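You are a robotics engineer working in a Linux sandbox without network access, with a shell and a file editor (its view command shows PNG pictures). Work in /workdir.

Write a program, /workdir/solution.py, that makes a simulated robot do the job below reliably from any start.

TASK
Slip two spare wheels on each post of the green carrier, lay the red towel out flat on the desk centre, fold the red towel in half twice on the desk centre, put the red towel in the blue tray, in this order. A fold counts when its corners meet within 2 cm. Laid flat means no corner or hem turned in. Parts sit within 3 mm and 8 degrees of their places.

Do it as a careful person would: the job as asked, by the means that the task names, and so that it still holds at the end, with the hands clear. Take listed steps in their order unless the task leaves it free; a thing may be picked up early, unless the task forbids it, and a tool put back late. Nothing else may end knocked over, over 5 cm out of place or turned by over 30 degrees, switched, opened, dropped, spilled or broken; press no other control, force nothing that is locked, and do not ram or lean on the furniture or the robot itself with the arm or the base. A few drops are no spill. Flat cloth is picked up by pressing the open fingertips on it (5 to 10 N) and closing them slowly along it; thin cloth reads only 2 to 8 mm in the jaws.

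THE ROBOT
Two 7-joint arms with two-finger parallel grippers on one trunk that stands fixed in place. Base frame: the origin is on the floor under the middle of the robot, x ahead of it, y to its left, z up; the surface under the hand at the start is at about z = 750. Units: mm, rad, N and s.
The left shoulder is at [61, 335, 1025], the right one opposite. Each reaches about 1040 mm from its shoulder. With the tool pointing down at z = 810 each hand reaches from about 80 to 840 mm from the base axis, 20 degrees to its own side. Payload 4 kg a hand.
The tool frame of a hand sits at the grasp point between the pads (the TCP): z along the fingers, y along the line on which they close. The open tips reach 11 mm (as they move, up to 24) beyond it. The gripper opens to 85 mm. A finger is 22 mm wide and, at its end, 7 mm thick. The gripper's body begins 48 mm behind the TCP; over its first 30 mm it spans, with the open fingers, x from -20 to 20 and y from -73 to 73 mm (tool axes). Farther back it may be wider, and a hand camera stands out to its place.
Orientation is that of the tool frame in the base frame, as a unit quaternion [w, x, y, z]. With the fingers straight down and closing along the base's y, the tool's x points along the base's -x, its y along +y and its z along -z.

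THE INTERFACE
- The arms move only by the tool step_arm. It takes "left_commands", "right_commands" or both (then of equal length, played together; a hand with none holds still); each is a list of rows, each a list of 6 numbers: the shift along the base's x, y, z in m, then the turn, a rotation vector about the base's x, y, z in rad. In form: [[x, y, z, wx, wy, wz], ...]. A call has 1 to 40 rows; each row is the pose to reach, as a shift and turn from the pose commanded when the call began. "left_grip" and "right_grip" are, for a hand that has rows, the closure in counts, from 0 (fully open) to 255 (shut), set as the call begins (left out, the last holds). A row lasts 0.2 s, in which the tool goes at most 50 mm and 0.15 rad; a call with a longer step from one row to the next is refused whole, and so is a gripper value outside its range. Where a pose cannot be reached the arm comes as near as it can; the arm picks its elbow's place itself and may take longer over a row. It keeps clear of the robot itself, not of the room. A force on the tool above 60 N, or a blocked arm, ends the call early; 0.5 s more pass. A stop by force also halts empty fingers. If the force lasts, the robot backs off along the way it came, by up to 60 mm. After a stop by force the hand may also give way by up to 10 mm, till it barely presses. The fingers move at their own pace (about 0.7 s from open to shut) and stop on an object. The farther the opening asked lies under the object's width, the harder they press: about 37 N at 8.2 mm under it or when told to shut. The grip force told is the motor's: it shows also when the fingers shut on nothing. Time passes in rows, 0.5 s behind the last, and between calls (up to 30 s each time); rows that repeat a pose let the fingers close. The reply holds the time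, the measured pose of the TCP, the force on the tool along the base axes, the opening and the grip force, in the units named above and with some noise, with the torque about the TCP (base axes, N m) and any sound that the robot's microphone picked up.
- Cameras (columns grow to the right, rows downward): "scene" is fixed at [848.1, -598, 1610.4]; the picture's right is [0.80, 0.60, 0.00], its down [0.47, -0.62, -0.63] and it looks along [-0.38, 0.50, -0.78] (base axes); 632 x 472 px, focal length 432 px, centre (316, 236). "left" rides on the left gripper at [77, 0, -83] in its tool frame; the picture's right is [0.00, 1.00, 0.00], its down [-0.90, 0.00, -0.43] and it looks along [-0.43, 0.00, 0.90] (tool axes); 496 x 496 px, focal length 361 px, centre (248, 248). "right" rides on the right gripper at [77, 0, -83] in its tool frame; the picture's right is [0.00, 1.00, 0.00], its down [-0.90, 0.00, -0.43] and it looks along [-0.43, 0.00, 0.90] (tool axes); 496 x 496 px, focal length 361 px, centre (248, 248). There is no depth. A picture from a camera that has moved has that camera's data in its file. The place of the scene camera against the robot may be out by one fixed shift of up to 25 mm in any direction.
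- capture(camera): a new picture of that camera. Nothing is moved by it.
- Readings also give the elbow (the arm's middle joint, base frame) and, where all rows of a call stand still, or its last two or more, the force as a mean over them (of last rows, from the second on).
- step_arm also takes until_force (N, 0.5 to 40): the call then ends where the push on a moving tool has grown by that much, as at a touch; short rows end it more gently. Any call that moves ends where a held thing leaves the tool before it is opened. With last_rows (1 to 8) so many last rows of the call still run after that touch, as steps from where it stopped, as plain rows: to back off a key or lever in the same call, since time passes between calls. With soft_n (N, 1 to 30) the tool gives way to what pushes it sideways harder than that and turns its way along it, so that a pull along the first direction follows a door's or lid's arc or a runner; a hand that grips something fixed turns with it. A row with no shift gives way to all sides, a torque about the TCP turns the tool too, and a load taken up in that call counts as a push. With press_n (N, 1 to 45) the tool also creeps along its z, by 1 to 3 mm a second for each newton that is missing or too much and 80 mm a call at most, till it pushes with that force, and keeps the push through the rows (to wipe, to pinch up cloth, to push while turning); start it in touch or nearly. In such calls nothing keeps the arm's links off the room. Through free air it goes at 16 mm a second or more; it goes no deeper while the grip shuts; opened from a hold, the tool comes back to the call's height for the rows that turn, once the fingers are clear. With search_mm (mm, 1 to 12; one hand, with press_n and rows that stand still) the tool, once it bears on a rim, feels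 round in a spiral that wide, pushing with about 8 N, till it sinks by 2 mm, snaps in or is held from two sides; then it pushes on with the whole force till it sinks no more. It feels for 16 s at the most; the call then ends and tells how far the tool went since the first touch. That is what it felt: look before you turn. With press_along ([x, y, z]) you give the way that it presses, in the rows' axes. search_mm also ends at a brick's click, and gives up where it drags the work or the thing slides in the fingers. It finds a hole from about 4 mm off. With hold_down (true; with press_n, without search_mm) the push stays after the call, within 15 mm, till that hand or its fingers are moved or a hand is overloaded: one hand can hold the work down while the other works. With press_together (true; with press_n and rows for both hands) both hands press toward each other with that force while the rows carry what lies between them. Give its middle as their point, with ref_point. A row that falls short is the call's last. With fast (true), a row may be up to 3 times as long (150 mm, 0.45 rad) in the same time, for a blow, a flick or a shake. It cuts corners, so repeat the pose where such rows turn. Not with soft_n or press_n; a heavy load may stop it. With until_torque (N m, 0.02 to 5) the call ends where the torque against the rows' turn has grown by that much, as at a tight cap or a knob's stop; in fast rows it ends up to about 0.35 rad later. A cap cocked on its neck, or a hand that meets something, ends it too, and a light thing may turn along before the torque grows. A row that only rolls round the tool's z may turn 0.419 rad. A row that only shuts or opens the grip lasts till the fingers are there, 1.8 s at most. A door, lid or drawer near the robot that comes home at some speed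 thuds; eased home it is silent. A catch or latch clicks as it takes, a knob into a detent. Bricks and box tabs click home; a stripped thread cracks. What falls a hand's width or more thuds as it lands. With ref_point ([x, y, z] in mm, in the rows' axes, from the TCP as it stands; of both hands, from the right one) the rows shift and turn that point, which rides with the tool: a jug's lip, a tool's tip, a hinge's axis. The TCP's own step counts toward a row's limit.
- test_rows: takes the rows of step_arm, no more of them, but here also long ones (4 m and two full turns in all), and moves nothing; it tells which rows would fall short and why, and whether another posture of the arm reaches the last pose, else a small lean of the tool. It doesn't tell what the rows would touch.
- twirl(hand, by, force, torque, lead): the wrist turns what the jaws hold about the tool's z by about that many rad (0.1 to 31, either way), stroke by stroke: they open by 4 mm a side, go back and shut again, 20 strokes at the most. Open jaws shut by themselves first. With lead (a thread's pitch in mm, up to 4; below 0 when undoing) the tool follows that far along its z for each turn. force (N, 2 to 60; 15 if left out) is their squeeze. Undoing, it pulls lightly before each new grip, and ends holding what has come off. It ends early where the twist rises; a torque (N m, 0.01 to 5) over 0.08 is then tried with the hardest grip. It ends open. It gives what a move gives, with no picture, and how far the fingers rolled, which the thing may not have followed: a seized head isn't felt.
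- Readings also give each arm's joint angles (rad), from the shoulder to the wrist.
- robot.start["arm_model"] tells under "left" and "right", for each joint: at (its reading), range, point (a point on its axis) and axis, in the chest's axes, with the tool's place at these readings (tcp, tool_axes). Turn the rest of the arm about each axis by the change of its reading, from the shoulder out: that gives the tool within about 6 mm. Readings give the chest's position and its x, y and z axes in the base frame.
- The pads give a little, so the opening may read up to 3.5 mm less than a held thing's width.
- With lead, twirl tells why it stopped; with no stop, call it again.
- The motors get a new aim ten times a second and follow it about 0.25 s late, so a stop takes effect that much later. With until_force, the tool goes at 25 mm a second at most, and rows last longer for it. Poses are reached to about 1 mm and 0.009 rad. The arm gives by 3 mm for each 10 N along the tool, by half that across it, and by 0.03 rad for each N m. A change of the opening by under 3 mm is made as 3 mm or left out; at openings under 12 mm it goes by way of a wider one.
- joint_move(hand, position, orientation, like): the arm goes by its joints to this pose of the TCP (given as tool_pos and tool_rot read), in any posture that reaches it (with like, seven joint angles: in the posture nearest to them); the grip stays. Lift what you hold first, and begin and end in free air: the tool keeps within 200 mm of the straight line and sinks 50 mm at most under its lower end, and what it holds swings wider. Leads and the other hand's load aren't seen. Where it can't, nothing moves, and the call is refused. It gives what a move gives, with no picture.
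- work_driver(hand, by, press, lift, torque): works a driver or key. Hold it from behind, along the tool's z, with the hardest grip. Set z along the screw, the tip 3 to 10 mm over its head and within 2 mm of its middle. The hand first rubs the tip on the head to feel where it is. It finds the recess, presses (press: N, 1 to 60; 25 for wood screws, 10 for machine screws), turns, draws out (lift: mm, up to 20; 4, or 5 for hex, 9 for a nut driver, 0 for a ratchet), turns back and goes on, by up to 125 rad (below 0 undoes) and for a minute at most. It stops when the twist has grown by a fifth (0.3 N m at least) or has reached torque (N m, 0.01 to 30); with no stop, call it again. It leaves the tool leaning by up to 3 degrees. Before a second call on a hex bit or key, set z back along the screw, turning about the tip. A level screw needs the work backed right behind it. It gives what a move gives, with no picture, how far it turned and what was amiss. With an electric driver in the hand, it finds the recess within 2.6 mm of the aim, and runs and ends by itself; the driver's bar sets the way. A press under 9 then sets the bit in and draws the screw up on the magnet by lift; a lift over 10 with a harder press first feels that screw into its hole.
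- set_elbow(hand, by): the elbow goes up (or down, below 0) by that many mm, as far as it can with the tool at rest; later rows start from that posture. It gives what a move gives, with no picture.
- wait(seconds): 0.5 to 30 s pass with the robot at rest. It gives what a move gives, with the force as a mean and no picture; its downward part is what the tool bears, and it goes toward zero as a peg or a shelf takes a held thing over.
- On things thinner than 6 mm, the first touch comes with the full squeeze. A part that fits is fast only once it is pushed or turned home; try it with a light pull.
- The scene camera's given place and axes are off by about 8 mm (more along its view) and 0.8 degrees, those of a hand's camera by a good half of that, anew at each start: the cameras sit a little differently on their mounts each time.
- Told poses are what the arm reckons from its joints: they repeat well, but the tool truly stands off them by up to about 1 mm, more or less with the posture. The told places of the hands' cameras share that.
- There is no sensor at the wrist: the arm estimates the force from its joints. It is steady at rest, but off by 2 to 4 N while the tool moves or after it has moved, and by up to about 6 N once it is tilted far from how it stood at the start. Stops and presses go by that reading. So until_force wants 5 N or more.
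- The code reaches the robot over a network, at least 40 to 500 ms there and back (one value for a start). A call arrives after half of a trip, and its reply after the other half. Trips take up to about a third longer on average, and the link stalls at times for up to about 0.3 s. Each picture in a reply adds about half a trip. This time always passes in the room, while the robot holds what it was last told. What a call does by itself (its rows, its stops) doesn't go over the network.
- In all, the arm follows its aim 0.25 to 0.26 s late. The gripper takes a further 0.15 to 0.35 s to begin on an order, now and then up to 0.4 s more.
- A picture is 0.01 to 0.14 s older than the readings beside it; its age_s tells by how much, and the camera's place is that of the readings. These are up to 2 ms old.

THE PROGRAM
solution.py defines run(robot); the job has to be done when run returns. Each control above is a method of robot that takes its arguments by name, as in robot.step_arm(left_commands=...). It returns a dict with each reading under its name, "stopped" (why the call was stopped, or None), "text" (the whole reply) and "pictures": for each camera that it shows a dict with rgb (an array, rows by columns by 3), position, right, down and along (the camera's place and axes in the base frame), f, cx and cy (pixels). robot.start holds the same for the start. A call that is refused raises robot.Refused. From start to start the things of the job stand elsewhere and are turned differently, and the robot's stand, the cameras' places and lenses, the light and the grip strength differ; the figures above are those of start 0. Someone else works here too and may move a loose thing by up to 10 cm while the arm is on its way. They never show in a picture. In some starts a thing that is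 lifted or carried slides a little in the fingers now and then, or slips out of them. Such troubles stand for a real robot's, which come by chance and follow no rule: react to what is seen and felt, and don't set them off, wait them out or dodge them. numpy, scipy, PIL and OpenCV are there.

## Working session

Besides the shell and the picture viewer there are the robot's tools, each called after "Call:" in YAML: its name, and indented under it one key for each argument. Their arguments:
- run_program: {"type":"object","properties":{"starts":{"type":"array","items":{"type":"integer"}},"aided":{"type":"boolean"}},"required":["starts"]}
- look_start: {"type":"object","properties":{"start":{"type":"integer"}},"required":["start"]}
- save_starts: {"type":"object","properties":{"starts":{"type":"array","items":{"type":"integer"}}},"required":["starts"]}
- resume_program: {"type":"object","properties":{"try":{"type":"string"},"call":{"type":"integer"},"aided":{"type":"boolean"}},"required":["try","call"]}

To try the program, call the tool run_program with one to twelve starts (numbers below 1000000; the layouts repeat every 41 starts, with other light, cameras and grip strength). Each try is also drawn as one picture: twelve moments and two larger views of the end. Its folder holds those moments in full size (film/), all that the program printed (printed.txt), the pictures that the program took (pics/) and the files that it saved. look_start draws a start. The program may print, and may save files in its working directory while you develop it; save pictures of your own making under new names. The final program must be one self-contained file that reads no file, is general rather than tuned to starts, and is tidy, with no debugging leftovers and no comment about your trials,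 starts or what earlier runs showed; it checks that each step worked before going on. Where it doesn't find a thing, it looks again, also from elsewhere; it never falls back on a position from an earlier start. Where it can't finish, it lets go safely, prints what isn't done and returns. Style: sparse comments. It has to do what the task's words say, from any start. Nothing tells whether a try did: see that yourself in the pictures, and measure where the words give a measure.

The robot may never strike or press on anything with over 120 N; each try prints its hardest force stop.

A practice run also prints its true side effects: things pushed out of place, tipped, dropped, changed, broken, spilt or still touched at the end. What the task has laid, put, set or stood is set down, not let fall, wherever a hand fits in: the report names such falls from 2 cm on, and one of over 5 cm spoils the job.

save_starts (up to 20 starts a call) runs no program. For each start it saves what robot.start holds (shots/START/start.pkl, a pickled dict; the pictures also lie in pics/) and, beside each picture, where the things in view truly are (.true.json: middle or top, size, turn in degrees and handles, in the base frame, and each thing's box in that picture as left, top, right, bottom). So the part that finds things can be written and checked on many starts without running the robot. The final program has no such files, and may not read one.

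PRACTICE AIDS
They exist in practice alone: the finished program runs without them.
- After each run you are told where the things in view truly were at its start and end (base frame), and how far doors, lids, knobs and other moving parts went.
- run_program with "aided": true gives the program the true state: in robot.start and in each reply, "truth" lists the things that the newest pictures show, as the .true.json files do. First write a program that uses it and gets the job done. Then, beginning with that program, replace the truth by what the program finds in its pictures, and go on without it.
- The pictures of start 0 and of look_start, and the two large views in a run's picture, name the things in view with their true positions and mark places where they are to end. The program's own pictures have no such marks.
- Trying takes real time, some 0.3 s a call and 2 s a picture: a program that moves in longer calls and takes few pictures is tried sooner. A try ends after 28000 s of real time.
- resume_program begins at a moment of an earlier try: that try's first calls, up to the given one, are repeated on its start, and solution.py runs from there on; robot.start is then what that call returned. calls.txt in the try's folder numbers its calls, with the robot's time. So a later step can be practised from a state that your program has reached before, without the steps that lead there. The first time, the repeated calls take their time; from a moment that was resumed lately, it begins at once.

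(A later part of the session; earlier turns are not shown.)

View /workdir/v/a.png

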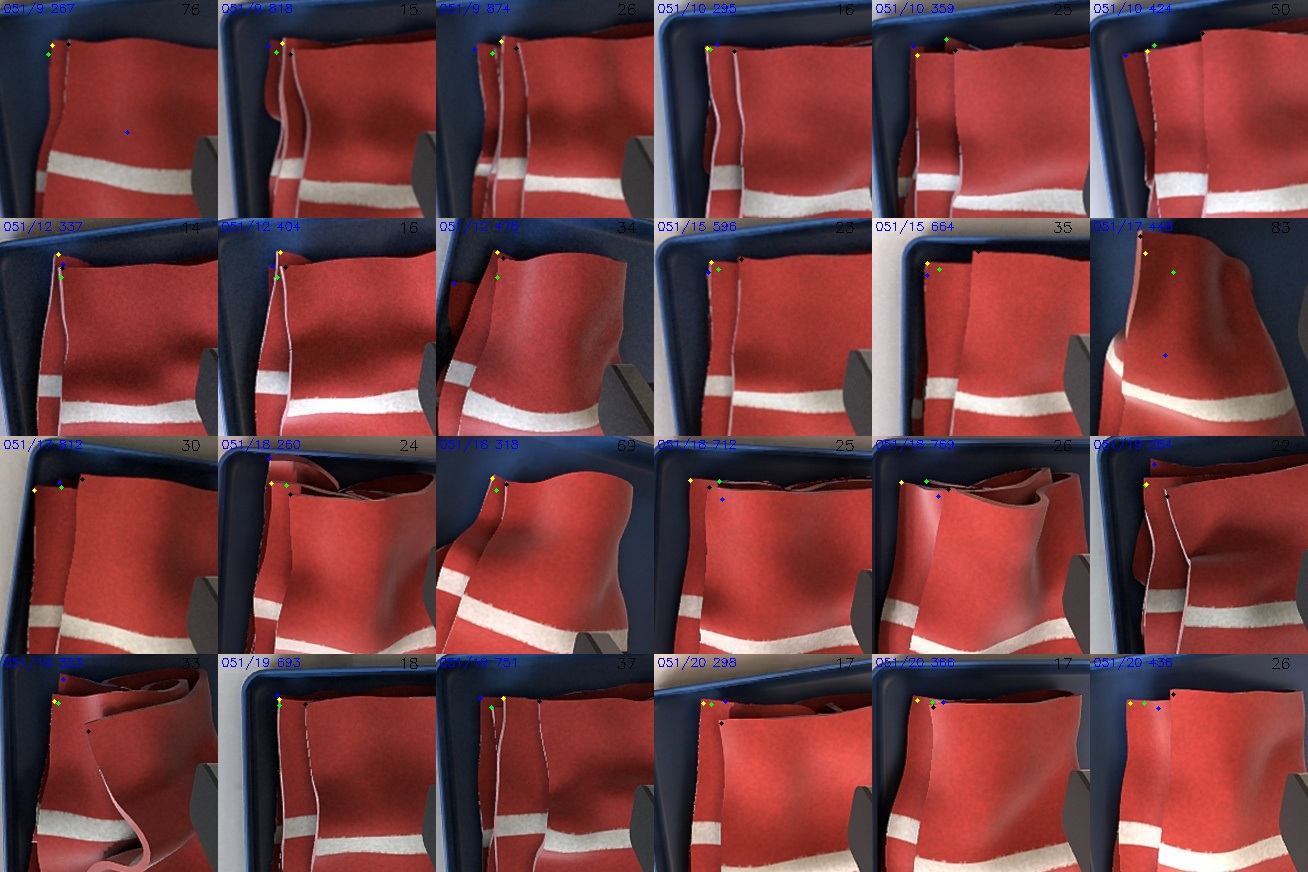

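```bash
cd /workdir; cat dev/mk.py; cat dev/x6.py; grep -n "pinch(" dev/x[2-5].py dev/e*.py dev/f2.py dev/p2.py | cut -c1-170; for s in 18 20; do grep -m1 -B3 "closeup desk" runs/051_start$s/log.txt | grep look | cut -c1-24; done; awk '/capture/ && $2>160 && $2<240' runs/051_start20/calls.txt | tr '\n' ';'
```

```text
"usage: mk.py RUN START BODY -> solution.py that goes on from a resumed state"
import sys,re,glob,numpy as np
run,s,body=sys.argv[1:4]
L=open(f'/workdir/runs/{run}_start{s}/log.txt').read().split('\n')
num=lambda l:[float(x) for x in re.findall(r'-?\d+\.?\d*',l)]
g=lambda k:[num(l) for l in L if l.startswith(k)]
E={h:([0]*7 if not g('calibrated '+h) else g('calibrated '+h)[-1])[1:] for h in ('left','right')}
sv=g('survey')[-1]; tr=g('tray')[0]; ca=g('carrier')[-1]
src=''.join(open(f).read() for f in sorted(glob.glob('/workdir/src/[0-8]*.py')))
src+=f'''

def resumed(robot):
    rig = Rig(robot)
    for h, e in {E}.items():
        rig.errors[h] = np.append(e[:3], np.radians(e[3:6]))
    carrier = Carrier({ca[2:5]}, Rot.from_euler('z', {ca[8]}, degrees=True))
    L = Laundry(rig, carrier)
    L.desk = Desk(np.array({sv[:2]}), toward({tr[4]}), carrier, np.array({sv[4:6]}))
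    L.desk.put_tray(np.array({tr[:2]}), unit({tr[2:4]}))
    L.middle = L.desk.spot(205)[:2]
    return rig, L


def T(rig, tag='', cam='scene'):
    rig.call('capture', camera=cam)
    for t in rig.state['truth']:
        if t['name'] == 'red towel':
            C = np.array(t['own_corners'])
            print(tag, C.astype(int).tolist(), t['top_z'], *[(h[0], np.round(rig.place(h) + rig.turn(h).apply(24 * UP)).astype(int).tolist(), rig.opening(h), rig.state[h + '_ft_force'][2]) for h in HANDS if rig.place(h)[2] < 960])
            return C

'''+open(f'/workdir/dev/{body}.py').read()
open('/workdir/solution.py','w').write(src)
P = dict(a=32, b=58, aim=33, skew=3, shift=11, fore=13, over=47, back=50)
P.update(PARAMS)


def O(rig, self, tag):
    for t in rig.state['truth']:
        if t['name'] == 'red towel':
            C = np.array(t['own_corners'])
            U = self.desk.uv(C)
            O.k = getattr(O, 'k', np.lexsort((U[:, 1] > 0, U[:, 0] < 200)))
            print(tag, 'MAX %.0f' % norm(C[:, None, :2] - C[:, :2]).max(), U[O.k].astype(int).tolist(), 'z', (C[O.k, 2] - 750).astype(int).tolist())


def run(robot):
    rig, self = resumed(robot)
    rig.errors['left'][:3] = -4, -7, .6
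    self.bearer, self.crosswise = 'right', True
    towel = self.see(FLAT)
    O(rig, self, 'flat')
    for fold, shape in ((self.first_fold, STRIP), (self.second_fold, QUARTERED)):
        ok = self.folded(fold, towel, shape)
        towel = self.see(shape)
        O(rig, self, str(bool(ok)))
    print(self.stow(towel), self.in_tray())
    O(rig, self, 'stowed')
dev/x2.py:14:    self.pinch({hand: (starts[hand], turns[hand]) for hand in HANDS}, 38, (30, 22, 15, 0), 6, -across)
dev/x3.py:11:        self.pinch({hand: (point, pointing(heading(along), 0))}, 60, (48, 36, 26, 0), 11, across)
dev/x4.py:31:    self.pinch({hand: (point, turn)}, P['w'], (*np.arange(P['w'] - 11, 20, -11.), 0), P['thick'], -out, 1)
dev/x5.py:28:        self.pinch({hand: (point, turn)}, P['w'], (*np.arange(P['w'] - 11, 20, -11.), 0), P['thick'], -aside, 1)
dev/e2.py:8:    pinch(b,{'left':(pl,down(yaw,0)),'right':(pr,down(yaw,10))})
dev/e4.py:8:    pinch(b,{h:(P[h],R[h]) for h in LR},w=36,high=40)
dev/e4.py:24:    pinch(b,{h:(P[h],R[h]) for h in LR},w=44,high=60)
dev/e7.py:1:def edgepinch(b,h,p,R0,out,w,force,steps,thick=6.,pics=True,z=750):
dev/e7.py:20:    edgepinch(b,'right',[x2-14,y2+16],down(180,0),[0,-1],38,7,[30,22,15,0])
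dev/e7.py:25:    edgepinch(b,'left',[x1-8,y1-16],down(180,25),[0,1],38,7,[30,22,15,0])
  look right 200.3 [([[7
  look right 232.1 [([[6
76 174.3 s capture;77 175.1 s capture;82 185.8 s capture;94 214.6 s capture;96 217.1 s capture;98 219.1 s capture;102 228.8 s capture;104 232.5 s capture;106 236.3 s capture;
```

```bash
cd /workdir; ls; ls src dev; wc -l src/*.py; cat b.sh v.sh
```

```text
b.sh
dev
pics
runs
shots
solution.py
src
start0
v
v.sh
dev:
base0.py
base1.py
crop.py
data.py
e1.py
e10.py
e11.py
e12.py
e2.py
e3.py
e4.py
e5.py
e6.py
e7.py
e8.py
e9.py
f2.py
heaps.py
load.py
m.py
mk.py
mount1.npy
mount11.npy
mount13.npy
mount14.npy
mount23.npy
mount5.npy
opt.py
p2.py
pin.py
pk.py
plans.py
r_cycle.py
r_pinch.py
r_stow.py
r_towel.py
r_wheels.py
raw.py
s1.py
sheet.py
st.py
st2.py
sum.py
t_cal.py
t_car.py
t_chk.py
t_choose.py
t_edge.py
t_lane.py
t_lay.py
t_left.py
t_st.py
t_top.py
t_tw.py
t_wh.py
tab.py
x1.py
x2.py
x3.py
x4.py
x5.py
x6.py

src:
00_head.py
05_log.py
10_view.py
20_parts.py
30_cloth.py
40_rig.py
50_wheels.py
60_towel.py
   65 src/00_head.py
   27 src/05_log.py
  126 src/10_view.py
  226 src/20_parts.py
  191 src/30_cloth.py
  208 src/40_rig.py
  192 src/50_wheels.py
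  458 src/60_towel.py
 1493 total
#!/bin/bash
cat src/[0-8]*.py dev/$1.py > solution.py; python -m pyflakes solution.py 2>/dev/null; python -c "import ast;ast.parse(open('solution.py').read())"
#!/bin/bash
# v.sh RUN START BODY "a=1,b=2"
python dev/mk.py $1 $2 $3 && sed -i "s/PARAMS/dict($4)/" solution.py
```

```bash
cd /workdir; cat src/60_towel.py
```

```text
# ---------------------------------------------------------------- handling the towel

PINCH_OPENING = 36.
LEAST_REACH = 330.
PRESS = {'press_n': 7, 'press_along': [0, 0, -1]}
SMOOTH = {**PRESS, 'press_n': 5}
Grip = namedtuple('Grip', 'point turn side cost')


def touching(point, turn, opening, height=0.):
    """The tool's place when its lowest fingertip is this high over a point of the desk."""
    x, y, z = np.moveaxis(turn.as_matrix(), -1, 0)
    return at(point, DESK + height + 11 * abs(x[..., 2]) + (opening / 2 + 7) * abs(y[..., 2])) - z * tip_length(opening)


def leaning(direction, degrees):
    """The turn that makes fingers which point down lean toward a direction."""
    return Rot.from_rotvec(-np.radians(degrees) * at(left_of(direction), 0))


def wrapped(degrees):
    return (degrees + 180) % 360 - 180


def least_tilt(hand, side, points, least=0):
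    """The least tilt toward a side with which a hand reaches these points of the desk."""
    return next((t for t in range(least, 56, 2) if stretch(hand, at(points, DESK + 25), pointing(side, t)).max() < FAR - 15), 56)


def in_order(corners, along):
    """Four corners as [[near left, near right], [far left, far right]], seen along a direction."""
    pairs = corners[np.argsort(corners @ along)].reshape(2, 2, 2)
    return np.array([pair[np.argsort(-pair @ left_of(along))] for pair in pairs])


class Desk:
    """The desk's free lane: u runs from the front edge away from the robot, v to the left of the lane's middle."""

    def __init__(self, edge, away, carrier, heap):
        self.origin, self.away, self.leftward, self.heading = edge, away, left_of(away), heading(away)
        self.carrier, self.heap, self.tray = carrier, heap, None

    def put_tray(self, middle, along):
        self.tray = middle, along * np.sign(along @ self.away)
        right, left = self.uv(self.carrier.corners())[:, 1].max(), self.uv(self.tray_rim())[:, 1].min()
        centre = np.median([right + 240, left - 215, self.uv(self.heap)[1] - 10])
        self.origin = self.spot(0, np.clip(centre, right + 190, left - 180) if left - right > 370 else (left + right) / 2)[:2]

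    def spot(self, u, v=0., z=DESK):
        return at(self.origin + u * self.away + v * self.leftward, z)

    def uv(self, points):
        return (np.asarray(points)[..., :2] - self.origin) @ np.array([self.away, self.leftward]).T

    def limit(self, hand, v):
        """How far up the lane a leaning hand reaches."""
        shoulder = self.uv(SHOULDER[hand])
        return shoulder[0] + np.sqrt(max(935 ** 2 - (v - shoulder[1]) ** 2, 0))

    def tray_rim(self):
        middle, along = self.tray
        corners = middle + np.array([[1, 1], [-1, 1], [-1, -1], [1, -1], [1, 1]]) * (TRAY / 2 + 2) @ [along, left_of(along)]
        return at(np.concatenate([np.linspace(a, b, 32) for a, b in zip(corners, corners[1:])]), DESK + 30)

    def obstacles(self):
        stacks = [Wheel(self.carrier.on_post(post, h), UP).circle(TYRE)[::4] for post in (0, 1) for h in (10, 35, 60)]
        return np.concatenate([self.tray_rim(), self.tray_rim() - 18 * UP, self.carrier.corners(), *stacks])


class Laundry:
    def __init__(self, rig, carrier):
        self.rig, self.carrier = rig, carrier
        self.desk = self.middle = self.view = self.bearer = self.crosswise = None
        self.missed, self.tried = [], []

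    def overhead(self, target, distance, side=None, hand='right'):
        pose = viewpoint(hand, at(target, DESK), distance, bearing(hand, target) if side is None else side, 25, 8 * (distance > 300))
        self.rig.travel({**{other: parking(other) for other in HANDS}, hand: pose}, grip=85, hold=2)
        self.rig.unwind()
        self.view = self.rig.look(hand)
        return self.view

    def survey(self):
        """Find the towel and the desk's front edge."""
        away, views = unit(self.carrier.top[:2]), []
        self.middle, whole = self.carrier.top[:2] + 300 * left_of(away) - 80 * away, False
        for back, aside in ((90, 0), (0, 60), (150, -60), (50, 200), (0, -160), (200, 100), (-120, 0)):
            away = unit(self.middle)
            views.append(self.overhead(self.middle - back * away + aside * left_of(away), 540, heading(away)))
            towel = Towel(views[-1], self.middle)
            if towel.found and not whole:
                self.middle, whole = towel.middle, towel.whole
            edge = whole and front_edge(views, np.array([self.middle, self.carrier.top[:2]]))
            LOG('survey', edge, whole, self.middle)
            if edge:
                self.desk = Desk(*edge, self.carrier, self.middle)
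                return
        raise GiveUp("the desk's edge was not found" if whole else 'the towel was not found')

    def find_tray(self):
        desk = self.desk
        guess = desk.tray[0] if desk.tray else desk.spot(140, desk.uv(desk.heap)[1] + 320)[:2]
        for ahead, aside in ((0, 0), (0, 110), (0, -110), (120, 0), (-100, 0), (0, 240)):
            tray = spot_tray(self.overhead(guess + ahead * desk.away + aside * desk.leftward, 540))
            if tray:
                desk.put_tray(*tray)
                LOG('tray', tray, 'desk', desk.heading, desk.spot(205))
                return
        raise GiveUp('the tray was not found')

    def see(self, shape):
        """The towel, seen whole from above."""
        for distance, back, aside in ((500, 0, 0), (540, 0, 0), (580, 40, 0), (580, 0, 150), (580, 0, -150), (580, 150, 0)):
            view = self.overhead(self.middle - back * self.desk.away + aside * self.desk.leftward, distance, self.desk.heading)
            towel = Towel(view, self.middle, DESK + shape.height)
            if towel.found:
                self.middle = towel.middle
                if towel.whole:
                    return towel
        raise GiveUp('the towel could not be seen whole')

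    def pinch(self, grips, opening=PINCH_OPENING, least=2.3, thick=0., inward=np.zeros(2), step=np.zeros(2)):
        """Press the open fingertips on the cloth and close them. At a thick edge the hand rolls, so that both tips bear."""
        def rolled(hand, width):
            return leaning(inward, np.degrees(np.arcsin(thick / (max(width, 13) + 7)))) * grips[hand][1]

        def poses(height):
            return {hand: (touching(grips[hand][0], rolled(hand, opening), opening, height), rolled(hand, opening)) for hand in grips}

        rig = self.rig
        rig.travel({**{hand: parking(hand) for hand in HANDS}, **poses(110)}, grip=opening)
        rig.move(poses(30), pace=25, hold=1)
        if any(norm(rig.place(hand) - place) > 14 for hand, (place, _) in poses(30).items()):
            LOG('verdict: not reached', {hand: rig.place(hand) - place for hand, (place, _) in poses(30).items()})
            self.missed += [grips[hand][0] for hand in grips]
            self.let_go(grips)
            return False
        rig.move(poses(6), pace=5, hold=1, until_force=10)
        rig.stay(grips, hold=5, **PRESS)
        for width in (*np.arange(opening - 10, 15, -10), 0):
            rig.move({hand: (rig.place(hand) + at(step, 0), rolled(hand, width)) for hand in grips}, hold=2, grip=width, **PRESS)
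        LOG('pinch', {hand: (grips[hand][0], self.tips(hand), rig.opening(hand)) for hand in grips})
        rig.shift({hand: 26 * UP for hand in grips}, pace=13)
        LOG('pinched', {hand: rig.opening(hand) for hand in grips})
        held = self.holding(grips, least)
        if len(held) < len(grips):
            self.missed += [grips[hand][0] for hand in grips if hand not in held]
            rig.shift({hand: -18 * UP for hand in grips}, pace=10)
            self.let_go(grips)
        return len(held) == len(grips)

    def holding(self, hands, least=1.2):
        return [hand for hand in hands if least < self.rig.opening(hand) < 30]

    def tips(self, hand):
        return self.rig.place(hand) + self.rig.turn(hand).apply(24 * UP)

    def carry(self, ways, pace):
        """Lead the fingertips through lists of (point, turn). Returns whether all hands still hold the cloth."""
        poses = {hand: [reaching(hand, *step) for step in way] for hand, way in ways.items()}
        LOG('room', self.rig.room(poses))
        for _ in range(3):
            if not self.rig.follow(poses, pace=pace):
                break
            hand = next(iter(poses))
            done = np.argmin([norm(self.rig.place(hand) - place) for place, _ in poses[hand]])
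            poses = {hand: way[done:] for hand, way in poses.items()}
        return len(self.holding(ways)) == len(ways)

    def let_go(self, hands, opening=40, away=np.zeros(2)):
        self.rig.stay(hands, grip=opening)
        self.carry({hand: [(self.tips(hand) + at(away, z), self.rig.turn(hand)) for z in (45, 100)] for hand in hands}, 25)

    def corner_grips(self, hand, tip, first):
        """The best ways to take a tip; first tells whether the hem follows it counter-clockwise."""
        desk, sign = self.desk, OUTWARD[hand]
        swings, tilts, deeper = (a.ravel() for a in np.meshgrid(np.arange(-90, 136, 15), np.arange(-20, 61, 10), (0, 12, 30)))
        sides = heading(tip.inward) + 15 * np.round((bearing(hand, tip.point) + sign * swings - heading(tip.inward)) / 15)
        turns = Rot.from_euler('ZYX', np.stack([sides, -tilts, 180 + 0 * tilts], 1), degrees=True)
        facing, misses = toward(sides) @ tip.inward, sum(norm(tip.point - p) < 45 for p in self.missed)
        points = tip.point + tip.inward * (16 + 13 * abs(facing) + deeper + 6 * misses)[:, None]
        points += toward(sides) * (np.clip(tilts / 15, -1, 1) * np.where(tilts * facing > 0, 9, 4))[:, None]
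        places = touching(points, turns, PINCH_OPENING)
        reach = stretch(hand, places, turns)
        room = (norm(balls(places, turns)[:, :, None] - desk.obstacles()) - HAND_BALLS[:, 3:]).min((1, 2))
        final = sign * wrapped(sides - heading(tip.inward) + (45 if first else -45) - sign * 90)
        eased = np.clip(final, *((75, 100) if first == (hand == 'left') else (-10, 100)))
        outer = desk.uv(points)[:, 0] - 20 * abs(toward(sides + 90) @ desk.away)
        cost = (abs(tilts) / 80 + deeper / 40 + abs(final - eased) / 70 + 2.5 * np.maximum(abs(facing) - .75, 0) + 9 * (room < 4)
                + np.maximum(12 - room, 0) / 16 + np.maximum(np.maximum(reach - FAR + 8, NEAR - reach), 0) / 8 + np.maximum(-outer, 0) / 10)
        return [Grip(points[i], turns[i], desk.heading + sign * eased[i], cost[i]) for i in np.argsort(cost)[:40]]

    def repeats(self, grips):
        """How often the towel has been taken at about these places before."""
        return sum(len(points) == len(grips) and all(norm(points - grip.point).min() < 60 for grip in grips.values()) for points in self.tried)

    def choose(self, towel):
        """Grips for both hands at the ends of a short hem, or else for one hand at a corner."""
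        tips, options = sorted(towel.tips(), key=lambda tip: -tip.score)[:7], []
        worth = {tip.index: tip.score - .15 * sum(norm(tip.point - p) < 45 for p in self.missed) ** 2 for tip in tips}
        ways = {(hand, tip.index, first): self.corner_grips(hand, tip, first) for hand in HANDS for tip in tips for first in (True, False)}
        for (a, b), (first, second) in itertools.product(itertools.permutations(tips, 2), (HANDS, HANDS[::-1])):
            hem, grips = towel.hem_score(a, b), {first: ways[first, a.index, True], second: ways[second, b.index, False]}
            if hem > .05 and norm(a.point - b.point) > 110:
                left, right = (np.array([balls(touching(g.point, g.turn, PINCH_OPENING), g.turn) for g in grips[hand]]) for hand in HANDS)
                cost = np.add.outer(*([g.cost for g in grips[hand]] for hand in HANDS)) + np.maximum(20 - gap(left[:, None], right), 0) / 6
                i, j = np.unravel_index(cost.argmin(), cost.shape)
                best = {'left': grips['left'][i], 'right': grips['right'][j]}
                crossed = max(between(best['left'].point - best['right'].point, toward(90)) - 90, 0)
                options.append((worth[a.index] + worth[b.index] + hem - .5 * cost.min() - crossed / 20, best))
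        for tip, hand in itertools.product(tips, HANDS):
            grip = min(ways[hand, tip.index, True][0], ways[hand, tip.index, False][0], key=lambda g: g.cost)
            options.append((worth[tip.index] + .3 - grip.cost - 9 * (self.desk.limit(hand, 0) < LEAST_REACH), {hand: grip}))
        options = [(score - .35 * self.repeats(grips) ** 2, grips) for score, grips in options if score > -2]
        if not options:
            raise GiveUp('no corner of the towel can be taken')
        grips = max(options, key=lambda o: o[0])[1]
        self.tried.append(np.array([grip.point for grip in grips.values()]))
        LOG('choose', [round(o[0], 2) for o in sorted(options, key=lambda o: -o[0])[:4]], {h: (g.point, g.turn.as_euler('ZYX', degrees=True)[:2], g.side, g.cost) for h, g in grips.items()})
        return grips

    def upright(self, hand, side):
        return leaning(self.desk.leftward, -7 * OUTWARD[hand]) * pointing(side)

    def hang(self, grips):
        """Lift the towel clear of the desk and pull the held hem taut. Returns the hands' distance."""
        rig, desk = self.rig, self.desk
        start = {hand: self.tips(hand)[:2] for hand in grips}
        middle, line = np.mean(list(start.values()), 0), start['left'] - start['right'] if len(grips) > 1 else np.zeros(2)
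        span, ways = np.clip(norm(line), 185, 200) * (len(grips) > 1), {hand: [] for hand in grips}
        for part, z in ((.1, 880), (.4, 990), (.7, 1080), (1, 1150)):
            half = toward(heading(line) + part * wrapped(desk.heading + 90 - heading(line))) * (norm(line) + part * (span - norm(line))) / 2
            for hand, grip in grips.items():
                a, b = (lean_and_side(hand, rig.place(hand), turn) for turn in (rig.turn(hand), self.upright(hand, grip.side)))
                point = middle + part * (desk.spot(70)[:2] - middle) + OUTWARD[hand] * half
                ways[hand].append((at(point, z), turn_of(a + part * (b - a))))
        if not self.carry(ways, 30) or len(grips) < 2:
            return span
        rig.stay(grips, hold=1)
        rig.shift({hand: at(desk.leftward * OUTWARD[hand] * (300 - span) / 2, 0) for hand in HANDS}, pace=2.5, until_force=5)
        LOG('taut', norm(self.tips('left') - self.tips('right')), [(rig.opening(h), rig.state[h + '_ft_force']) for h in HANDS])
        return norm(self.tips('left') - self.tips('right')) - 5

    def shake_out(self, grips):
        """Hang the towel and lay it down again. A hand that has a fold instead of a corner lets go first."""
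        rig, span = self.rig, self.hang(grips)
        thin, thick = sorted(HANDS, key=rig.opening)
        if len(self.holding(grips)) == 2 and len(self.tried) > 2 and span < 205 and rig.opening(thin) < 5.2 < 6.5 < rig.opening(thick):
            rig.stay([thick], grip=40)
            rig.move({thick: parking(thick)})
            grips, span = {thin: grips[thin]}, 0
            LOG('verdict: fold let go')
        if len(grips) == 1:
            grips = {hand: grip._replace(side=self.desk.heading + OUTWARD[hand] * (0, 45, 90)[len(self.tried) % 3]) for hand, grip in grips.items()}
            self.tried.append(self.desk.spot(385)[None, :2])
        self.lay(grips, span)

    def lay(self, grips, span):
        """Draw the hanging towel onto the desk; over the front edge if both hands hold it."""
        def draw(hands, pace, steps, limit=400.):
            self.carry({hand: [(desk.spot(min(u, limit, 391 - 19 * abs(toward(grips[hand].side) @ desk.leftward)), OUTWARD[hand] * span / 2, z),
                                self.upright(hand, grips[hand].side)) for u, z in steps] for hand in hands}, pace)

        desk, steps = self.desk, ((30, 1130), (130, 990), (280, 830), (300, 776))
        limits = {hand: desk.limit(hand, OUTWARD[hand] * span / 2) for hand in grips}
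        short = [hand for hand in grips if limits[hand] < LEAST_REACH]
        if len(self.holding(grips)) == 2:
            draw(grips, 45, ((-35, 1150), (-35, 900)))
            steps = (40, 800), (240, 776)
        draw(grips, 25, steps, min(limits.values()))
        LOG('laid', [self.rig.opening(h) for h in grips], limits)
        if self.holding(short):
            self.slide_up(*sorted(HANDS, key=lambda hand: hand not in short))
        else:
            draw([hand for hand in grips if hand not in short], 25, [(400, 761)])
            self.let_go(grips)
        self.middle, self.missed = desk.spot(205)[:2], []

    def slide_up(self, holder, hand):
        """While the hand that reaches no farther keeps its corner, press on the hem's middle; then slide the towel up the lane."""
        rig, desk, turn = self.rig, self.desk, pointing(self.desk.heading)
        u = desk.uv(self.tips(holder))[0]
        self.let_go([hand])
        view = rig.look_from(hand, (touching(desk.spot(u - 20, -20), turn, 76, 110), turn), grip=76)
        towel = Towel(view, desk.spot(u))
        hem = [a for a, b in desk.uv(towel.outline) if abs(b) < 10] if towel.found else []
        LOG('hem', u, max(hem, default=0))
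        point = desk.spot(max(max(hem, default=u) - 25, 20))
        rig.move({hand: (touching(point, turn, 76, 25), turn)}, pace=25, hold=1)
        rig.move({hand: (touching(point, turn, 76, 4), turn)}, pace=5, until_force=10)
        rig.stay([hand], hold=4, hold_down=True, **PRESS)
        self.let_go([holder])
        rig.move({holder: parking(holder)})
        rig.shift({hand: desk.spot(376) - point}, pace=14, hold=1, **PRESS)
        self.let_go([hand], 76)

    def well_placed(self, towel):
        near, far = self.desk.uv(in_order(towel.corners(), self.desk.away))
        room = norm(towel.outline[:, None] - self.desk.obstacles()[:, :2]).min()
        LOG('placed', near.ravel(), far.ravel(), room)
        return (near[:, 0].min() > 7 and far[:, 0].max() < 440 and abs(near + far)[:, 1].max() < 440 and room > 6
                and abs(heading((far - near).mean(0))) < 12 and norm(far - near).min() > 350)

    def spread(self):
        """Hang and lay the towel till it lies flat along the lane."""
        self.tried = []
        for _ in range(24):
            towel = self.see(FLAT)
            if towel.has(FLAT) and self.well_placed(towel):
                LOGPIC(self.rig, self.view, towel)
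                return towel
            grips = self.choose(towel)
            LOGPIC(self.rig, self.view, towel, {h: (at(g.point, 0), g.turn) for h, g in grips.items()})
            if self.pinch(grips):
                self.shake_out(grips)
        raise GiveUp('the towel does not lie flat')

    def corner_seen(self, view, guess, outward, level=DESK + 3):
        """The towel's outermost point near a guess."""
        towel = Towel(view, guess, level)
        close = towel.outline[norm(towel.outline - guess) < 45] if towel.found else []
        return close[(close @ outward).argmax()] if len(close) else guess

    def match_cameras(self, corner, outward, turn):
        """Correct the left camera on a corner that the right one has measured."""
        rig = self.rig
        rig.travel({'left': reaching('left', at(corner, DESK + 90), turn), 'right': parking('right')}, hold=2)
        view = rig.look('left')
        miss, ray = at(corner - self.corner_seen(view, corner, outward), 0), unit(at(corner, DESK) - view.place)
        if norm(miss) < 18:
            rig.errors['left'][:3] += (miss - ray * (miss @ ray)) @ view.axes
        LOG('matched', miss, rig.errors['left'])

    def plan_folds(self):
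        """Choose the hand that will carry the towel, and fold crosswise first where a hand falls short of the lane's end."""
        self.find_tray()
        self.bearer = min(HANDS, key=lambda hand: norm(self.desk.tray[0] - SHOULDER[hand][:2]))
        self.crosswise = min(self.desk.limit(hand, OUTWARD[hand] * HEM / 2) for hand in HANDS) < LEAST_REACH or P['cross']

    def frame(self, towel):
        """The corners near and far along the first fold's way, that way, and the second fold's way."""
        first, second = (self.desk.away, OUTWARD[self.bearer] * self.desk.leftward)[::-1 if self.crosswise else 1]
        near, far = in_order(towel.corners(), first)
        along = unit((far - near).mean(0))
        LOG('frame', along, left_of(along) * np.sign(left_of(along) @ second))
        return near, far, along, left_of(along) * np.sign(left_of(along) @ second)

    def first_fold(self, towel):
        """Take two corners, draw the towel within reach, and lay them on the other two."""
        near, far, along, aside = self.frame(towel)
        outward, scale = np.outer([1, -1], left_of(along)), norm(far - near).mean() / SIDE
        hands = min(itertools.permutations(HANDS), key=lambda order: norm(near - [SHOULDER[hand][:2] for hand in order]).max())
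        turns, points, pull = [pointing(heading(way)) for way in outward], near + 14 * along - 16 * outward, np.clip(norm(far.mean(0)) - 710, 20, 155)
        if self.crosswise:
            turns, pull = [pointing(heading(aside), least_tilt(hand, heading(aside), [near[k], far[k]])) for k, hand in enumerate(hands)], 50
        k = hands.index('left')
        self.match_cameras(self.corner_seen(self.view, near[k], outward[k] - along), outward[k] - along, turns[k])
        if not self.pinch(dict(zip(hands, zip(points, turns)))):
            return False
        start, far, span = points - pull * along, far - (pull + 18) * along, norm(points[0] - points[1]) - P['slack']
        for stage in ((0, 36), (.225, 126), (.5, 150), (.7, 116)), ((.9, 55), (1, 0)):
            # The upper layer lies a little aside, since the second fold gives it the shorter way.
            end = far.mean(0) + P['shift'] * aside + np.outer([.5, -.5], unit(far[0] - far[1])) * span
            end -= np.outer(P['aim'] - P['skew'] * outward @ aside, along)
            self.carry({hand: [(at(start[k] + part * (end[k] - start[k]), DESK + max(scale * z, 26)), leaning(-outward[k], 5) * turns[k])
                               for part, z in stage] for k, hand in enumerate(hands)}, 28)
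            if stage[-1][0] < 1:
                LOG('fold1 guess', far.ravel())
                far = np.array([self.corner_seen(self.rig.look(hand), far[k], along + outward[k]) for k, hand in enumerate(hands)])
                along = -left_of(unit(far[0] - far[1]))
                LOG('fold1 seen', far.ravel())
        self.let_go(HANDS, 26)
        self.middle = far.mean(0) - scale * SIDE / 4 * along
        return True

    def second_fold(self, towel):
        """Take one end, with one hand behind the other if there is room, and lay it on the other end."""
        near, far, along, aside = self.frame(towel)
        (source, target), backward, side = np.argsort(far @ aside), unit(near - far), heading(along)
        length = norm(far[0] - far[1])
        tilts = {hand: least_tilt(hand, side, np.array([far[source] - 96 * aside, far[target]]) - 13 * along, 16) for hand in HANDS}
        outer, inner = sorted(HANDS, key=lambda hand: (tilts[hand], norm(self.middle - SHOULDER[hand][:2])))
        backs = {outer: P['back']} if self.crosswise else {outer: 13, inner: 158}
        turns = {outer: pointing(side, tilts[outer]), inner: pointing(side, tilts[outer] + 17)}
        starts = {hand: far[source] + back * backward[source] + 19 * aside for hand, back in backs.items()}
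        if not self.pinch({hand: (starts[hand], turns[hand]) for hand in backs}, 56, 5.5, 6, aside):
            return False
        corner = far[target] - 8 * aside
        for stage in ((.1, 10), (.3, 44), (.5, 60), (.7, 50)), ((.85, 28), (.95, 10)), ((1, 0),):
            ends = {hand: corner + (back - P['fore']) * backward[target] - P['over'] * aside for hand, back in backs.items()}
            self.carry({hand: [(at(starts[hand] + part * (ends[hand] - starts[hand]), DESK + 36 + z * (length - 100) / 180),
                                leaning(aside, 16 * (1 - part)) * turns[hand]) for part, z in stage] for hand in backs}, 20)
            LOG('fold2 guess', corner)
            corner = self.corner_seen(self.rig.look(outer), corner, along + aside, DESK + 11)
            LOG('fold2 seen', corner, {h: self.tips(h) for h in HANDS})
        self.let_go(backs, 34)
        self.middle = corner - length / 4 * aside - norm(far - near).mean() / 2 * along
        return True

    def stow(self, towel):
        """Take all layers beside the four corners, draw the towel into the tray with the rest trailing, and smooth the pinch out."""
        near, far, along, aside = self.frame(towel)
        self.find_tray()
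        rig, hand, (tray, lengthwise) = self.rig, self.bearer, self.desk.tray
        point = far[(far @ aside).argmax()] - P['a'] * along - P['b'] * aside
        if not self.pinch({hand: (point, reaching(hand, at(point, 760), pointing(heading(along)))[1])}, 76, P['least'], step=P['anchor'] * 4.7 * aside):
            return False
        spin, offset = heading(lengthwise) - heading(aside if self.crosswise else along), point - np.mean([near, far], (0, 1))
        offset, along, aside = (norm(way) * toward(heading(way) + spin) for way in (offset, along, aside))
        goal, turn = tray + offset + P['unanchor'] * 24 * aside, pointing(heading(along))
        tipped = leaning(aside, P['roll']) * leaning(along, P['pitch']) * turn
        for origin, pace, steps in ((point, 25, ((15, 60), (58, 116), (97, 250))), (goal, 25, ((160, 250),)),
                                    (goal, 15, ((160, 194), (136, 151), (78, 107), (35, 76), (-10, 66))), (goal, 8, ((-5, 48), (0, 34), (0, 30)))):
            if not self.carry({hand: [(at(origin - back * unit(offset), DESK + z), tipped if z > 30 else turn) for back, z in steps]}, pace):
                break
        else:
            rig.shift({hand: -14 * UP}, pace=6, until_force=8)
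            rig.stay([hand], hold=4, **SMOOTH)
            LOG('pressed', self.tips(hand), rig.opening(hand))
            for width in range(28, 77, 12):
                rig.shift({hand: at(-P['unanchor'] * 5.6 * aside, 0)}, hold=2, grip=width, **SMOOTH)
        self.let_go([hand], 76)
        return True

    def in_tray(self):
        """Whether the towel lies folded within the tray's rim."""
        for distance in (420, 520):
            view = self.overhead(self.desk.tray[0], distance, hand=self.bearer)
            tray, towel = spot_tray(view), Towel(view, self.desk.tray[0], DESK + STOWED.height)
            LOGPIC(self.rig, view, towel)
            LOG('stow', True, in_order(towel.corners(), self.desk.away).ravel(), *[f(in_order(towel.corners(), self.desk.away)) for f in (lambda c: norm(c[1] - c[0]), lambda c: norm(c[:, 0] - c[:, 1]))]) if towel.found else None
            if towel.found:
                self.middle = towel.middle
                if tray and towel.has(STOWED):
                    return np.all(abs((towel.outline - tray[0]) @ np.array([tray[1], left_of(tray[1])]).T) < TRAY / 2 - 2)
        return False

    def folded(self, fold, towel, shape):
        """Make a fold. Returns the towel if it then has this shape."""
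        if not fold(towel):
            LOG(fold.__name__, False)
            return None
        towel = self.see(shape)
        LOGPIC(self.rig, self.view, towel)
        LOG(fold.__name__, True, in_order(towel.corners(), self.desk.away).ravel(), *[f(in_order(towel.corners(), self.desk.away)) for f in (lambda c: norm(c[1] - c[0]), lambda c: norm(c[:, 0] - c[:, 1]))])
        return towel if towel.has(shape) else None

    def run(self):
        self.survey()
        for _ in range(8):
            self.plan_folds()
            towel = self.folded(self.first_fold, self.spread(), STRIP if self.crosswise else HALVED)
            towel = towel and self.folded(self.second_fold, towel, QUARTERED)
            if towel and self.stow(towel) and self.in_tray():
                return
        raise GiveUp('the towel did not come out neatly')
```

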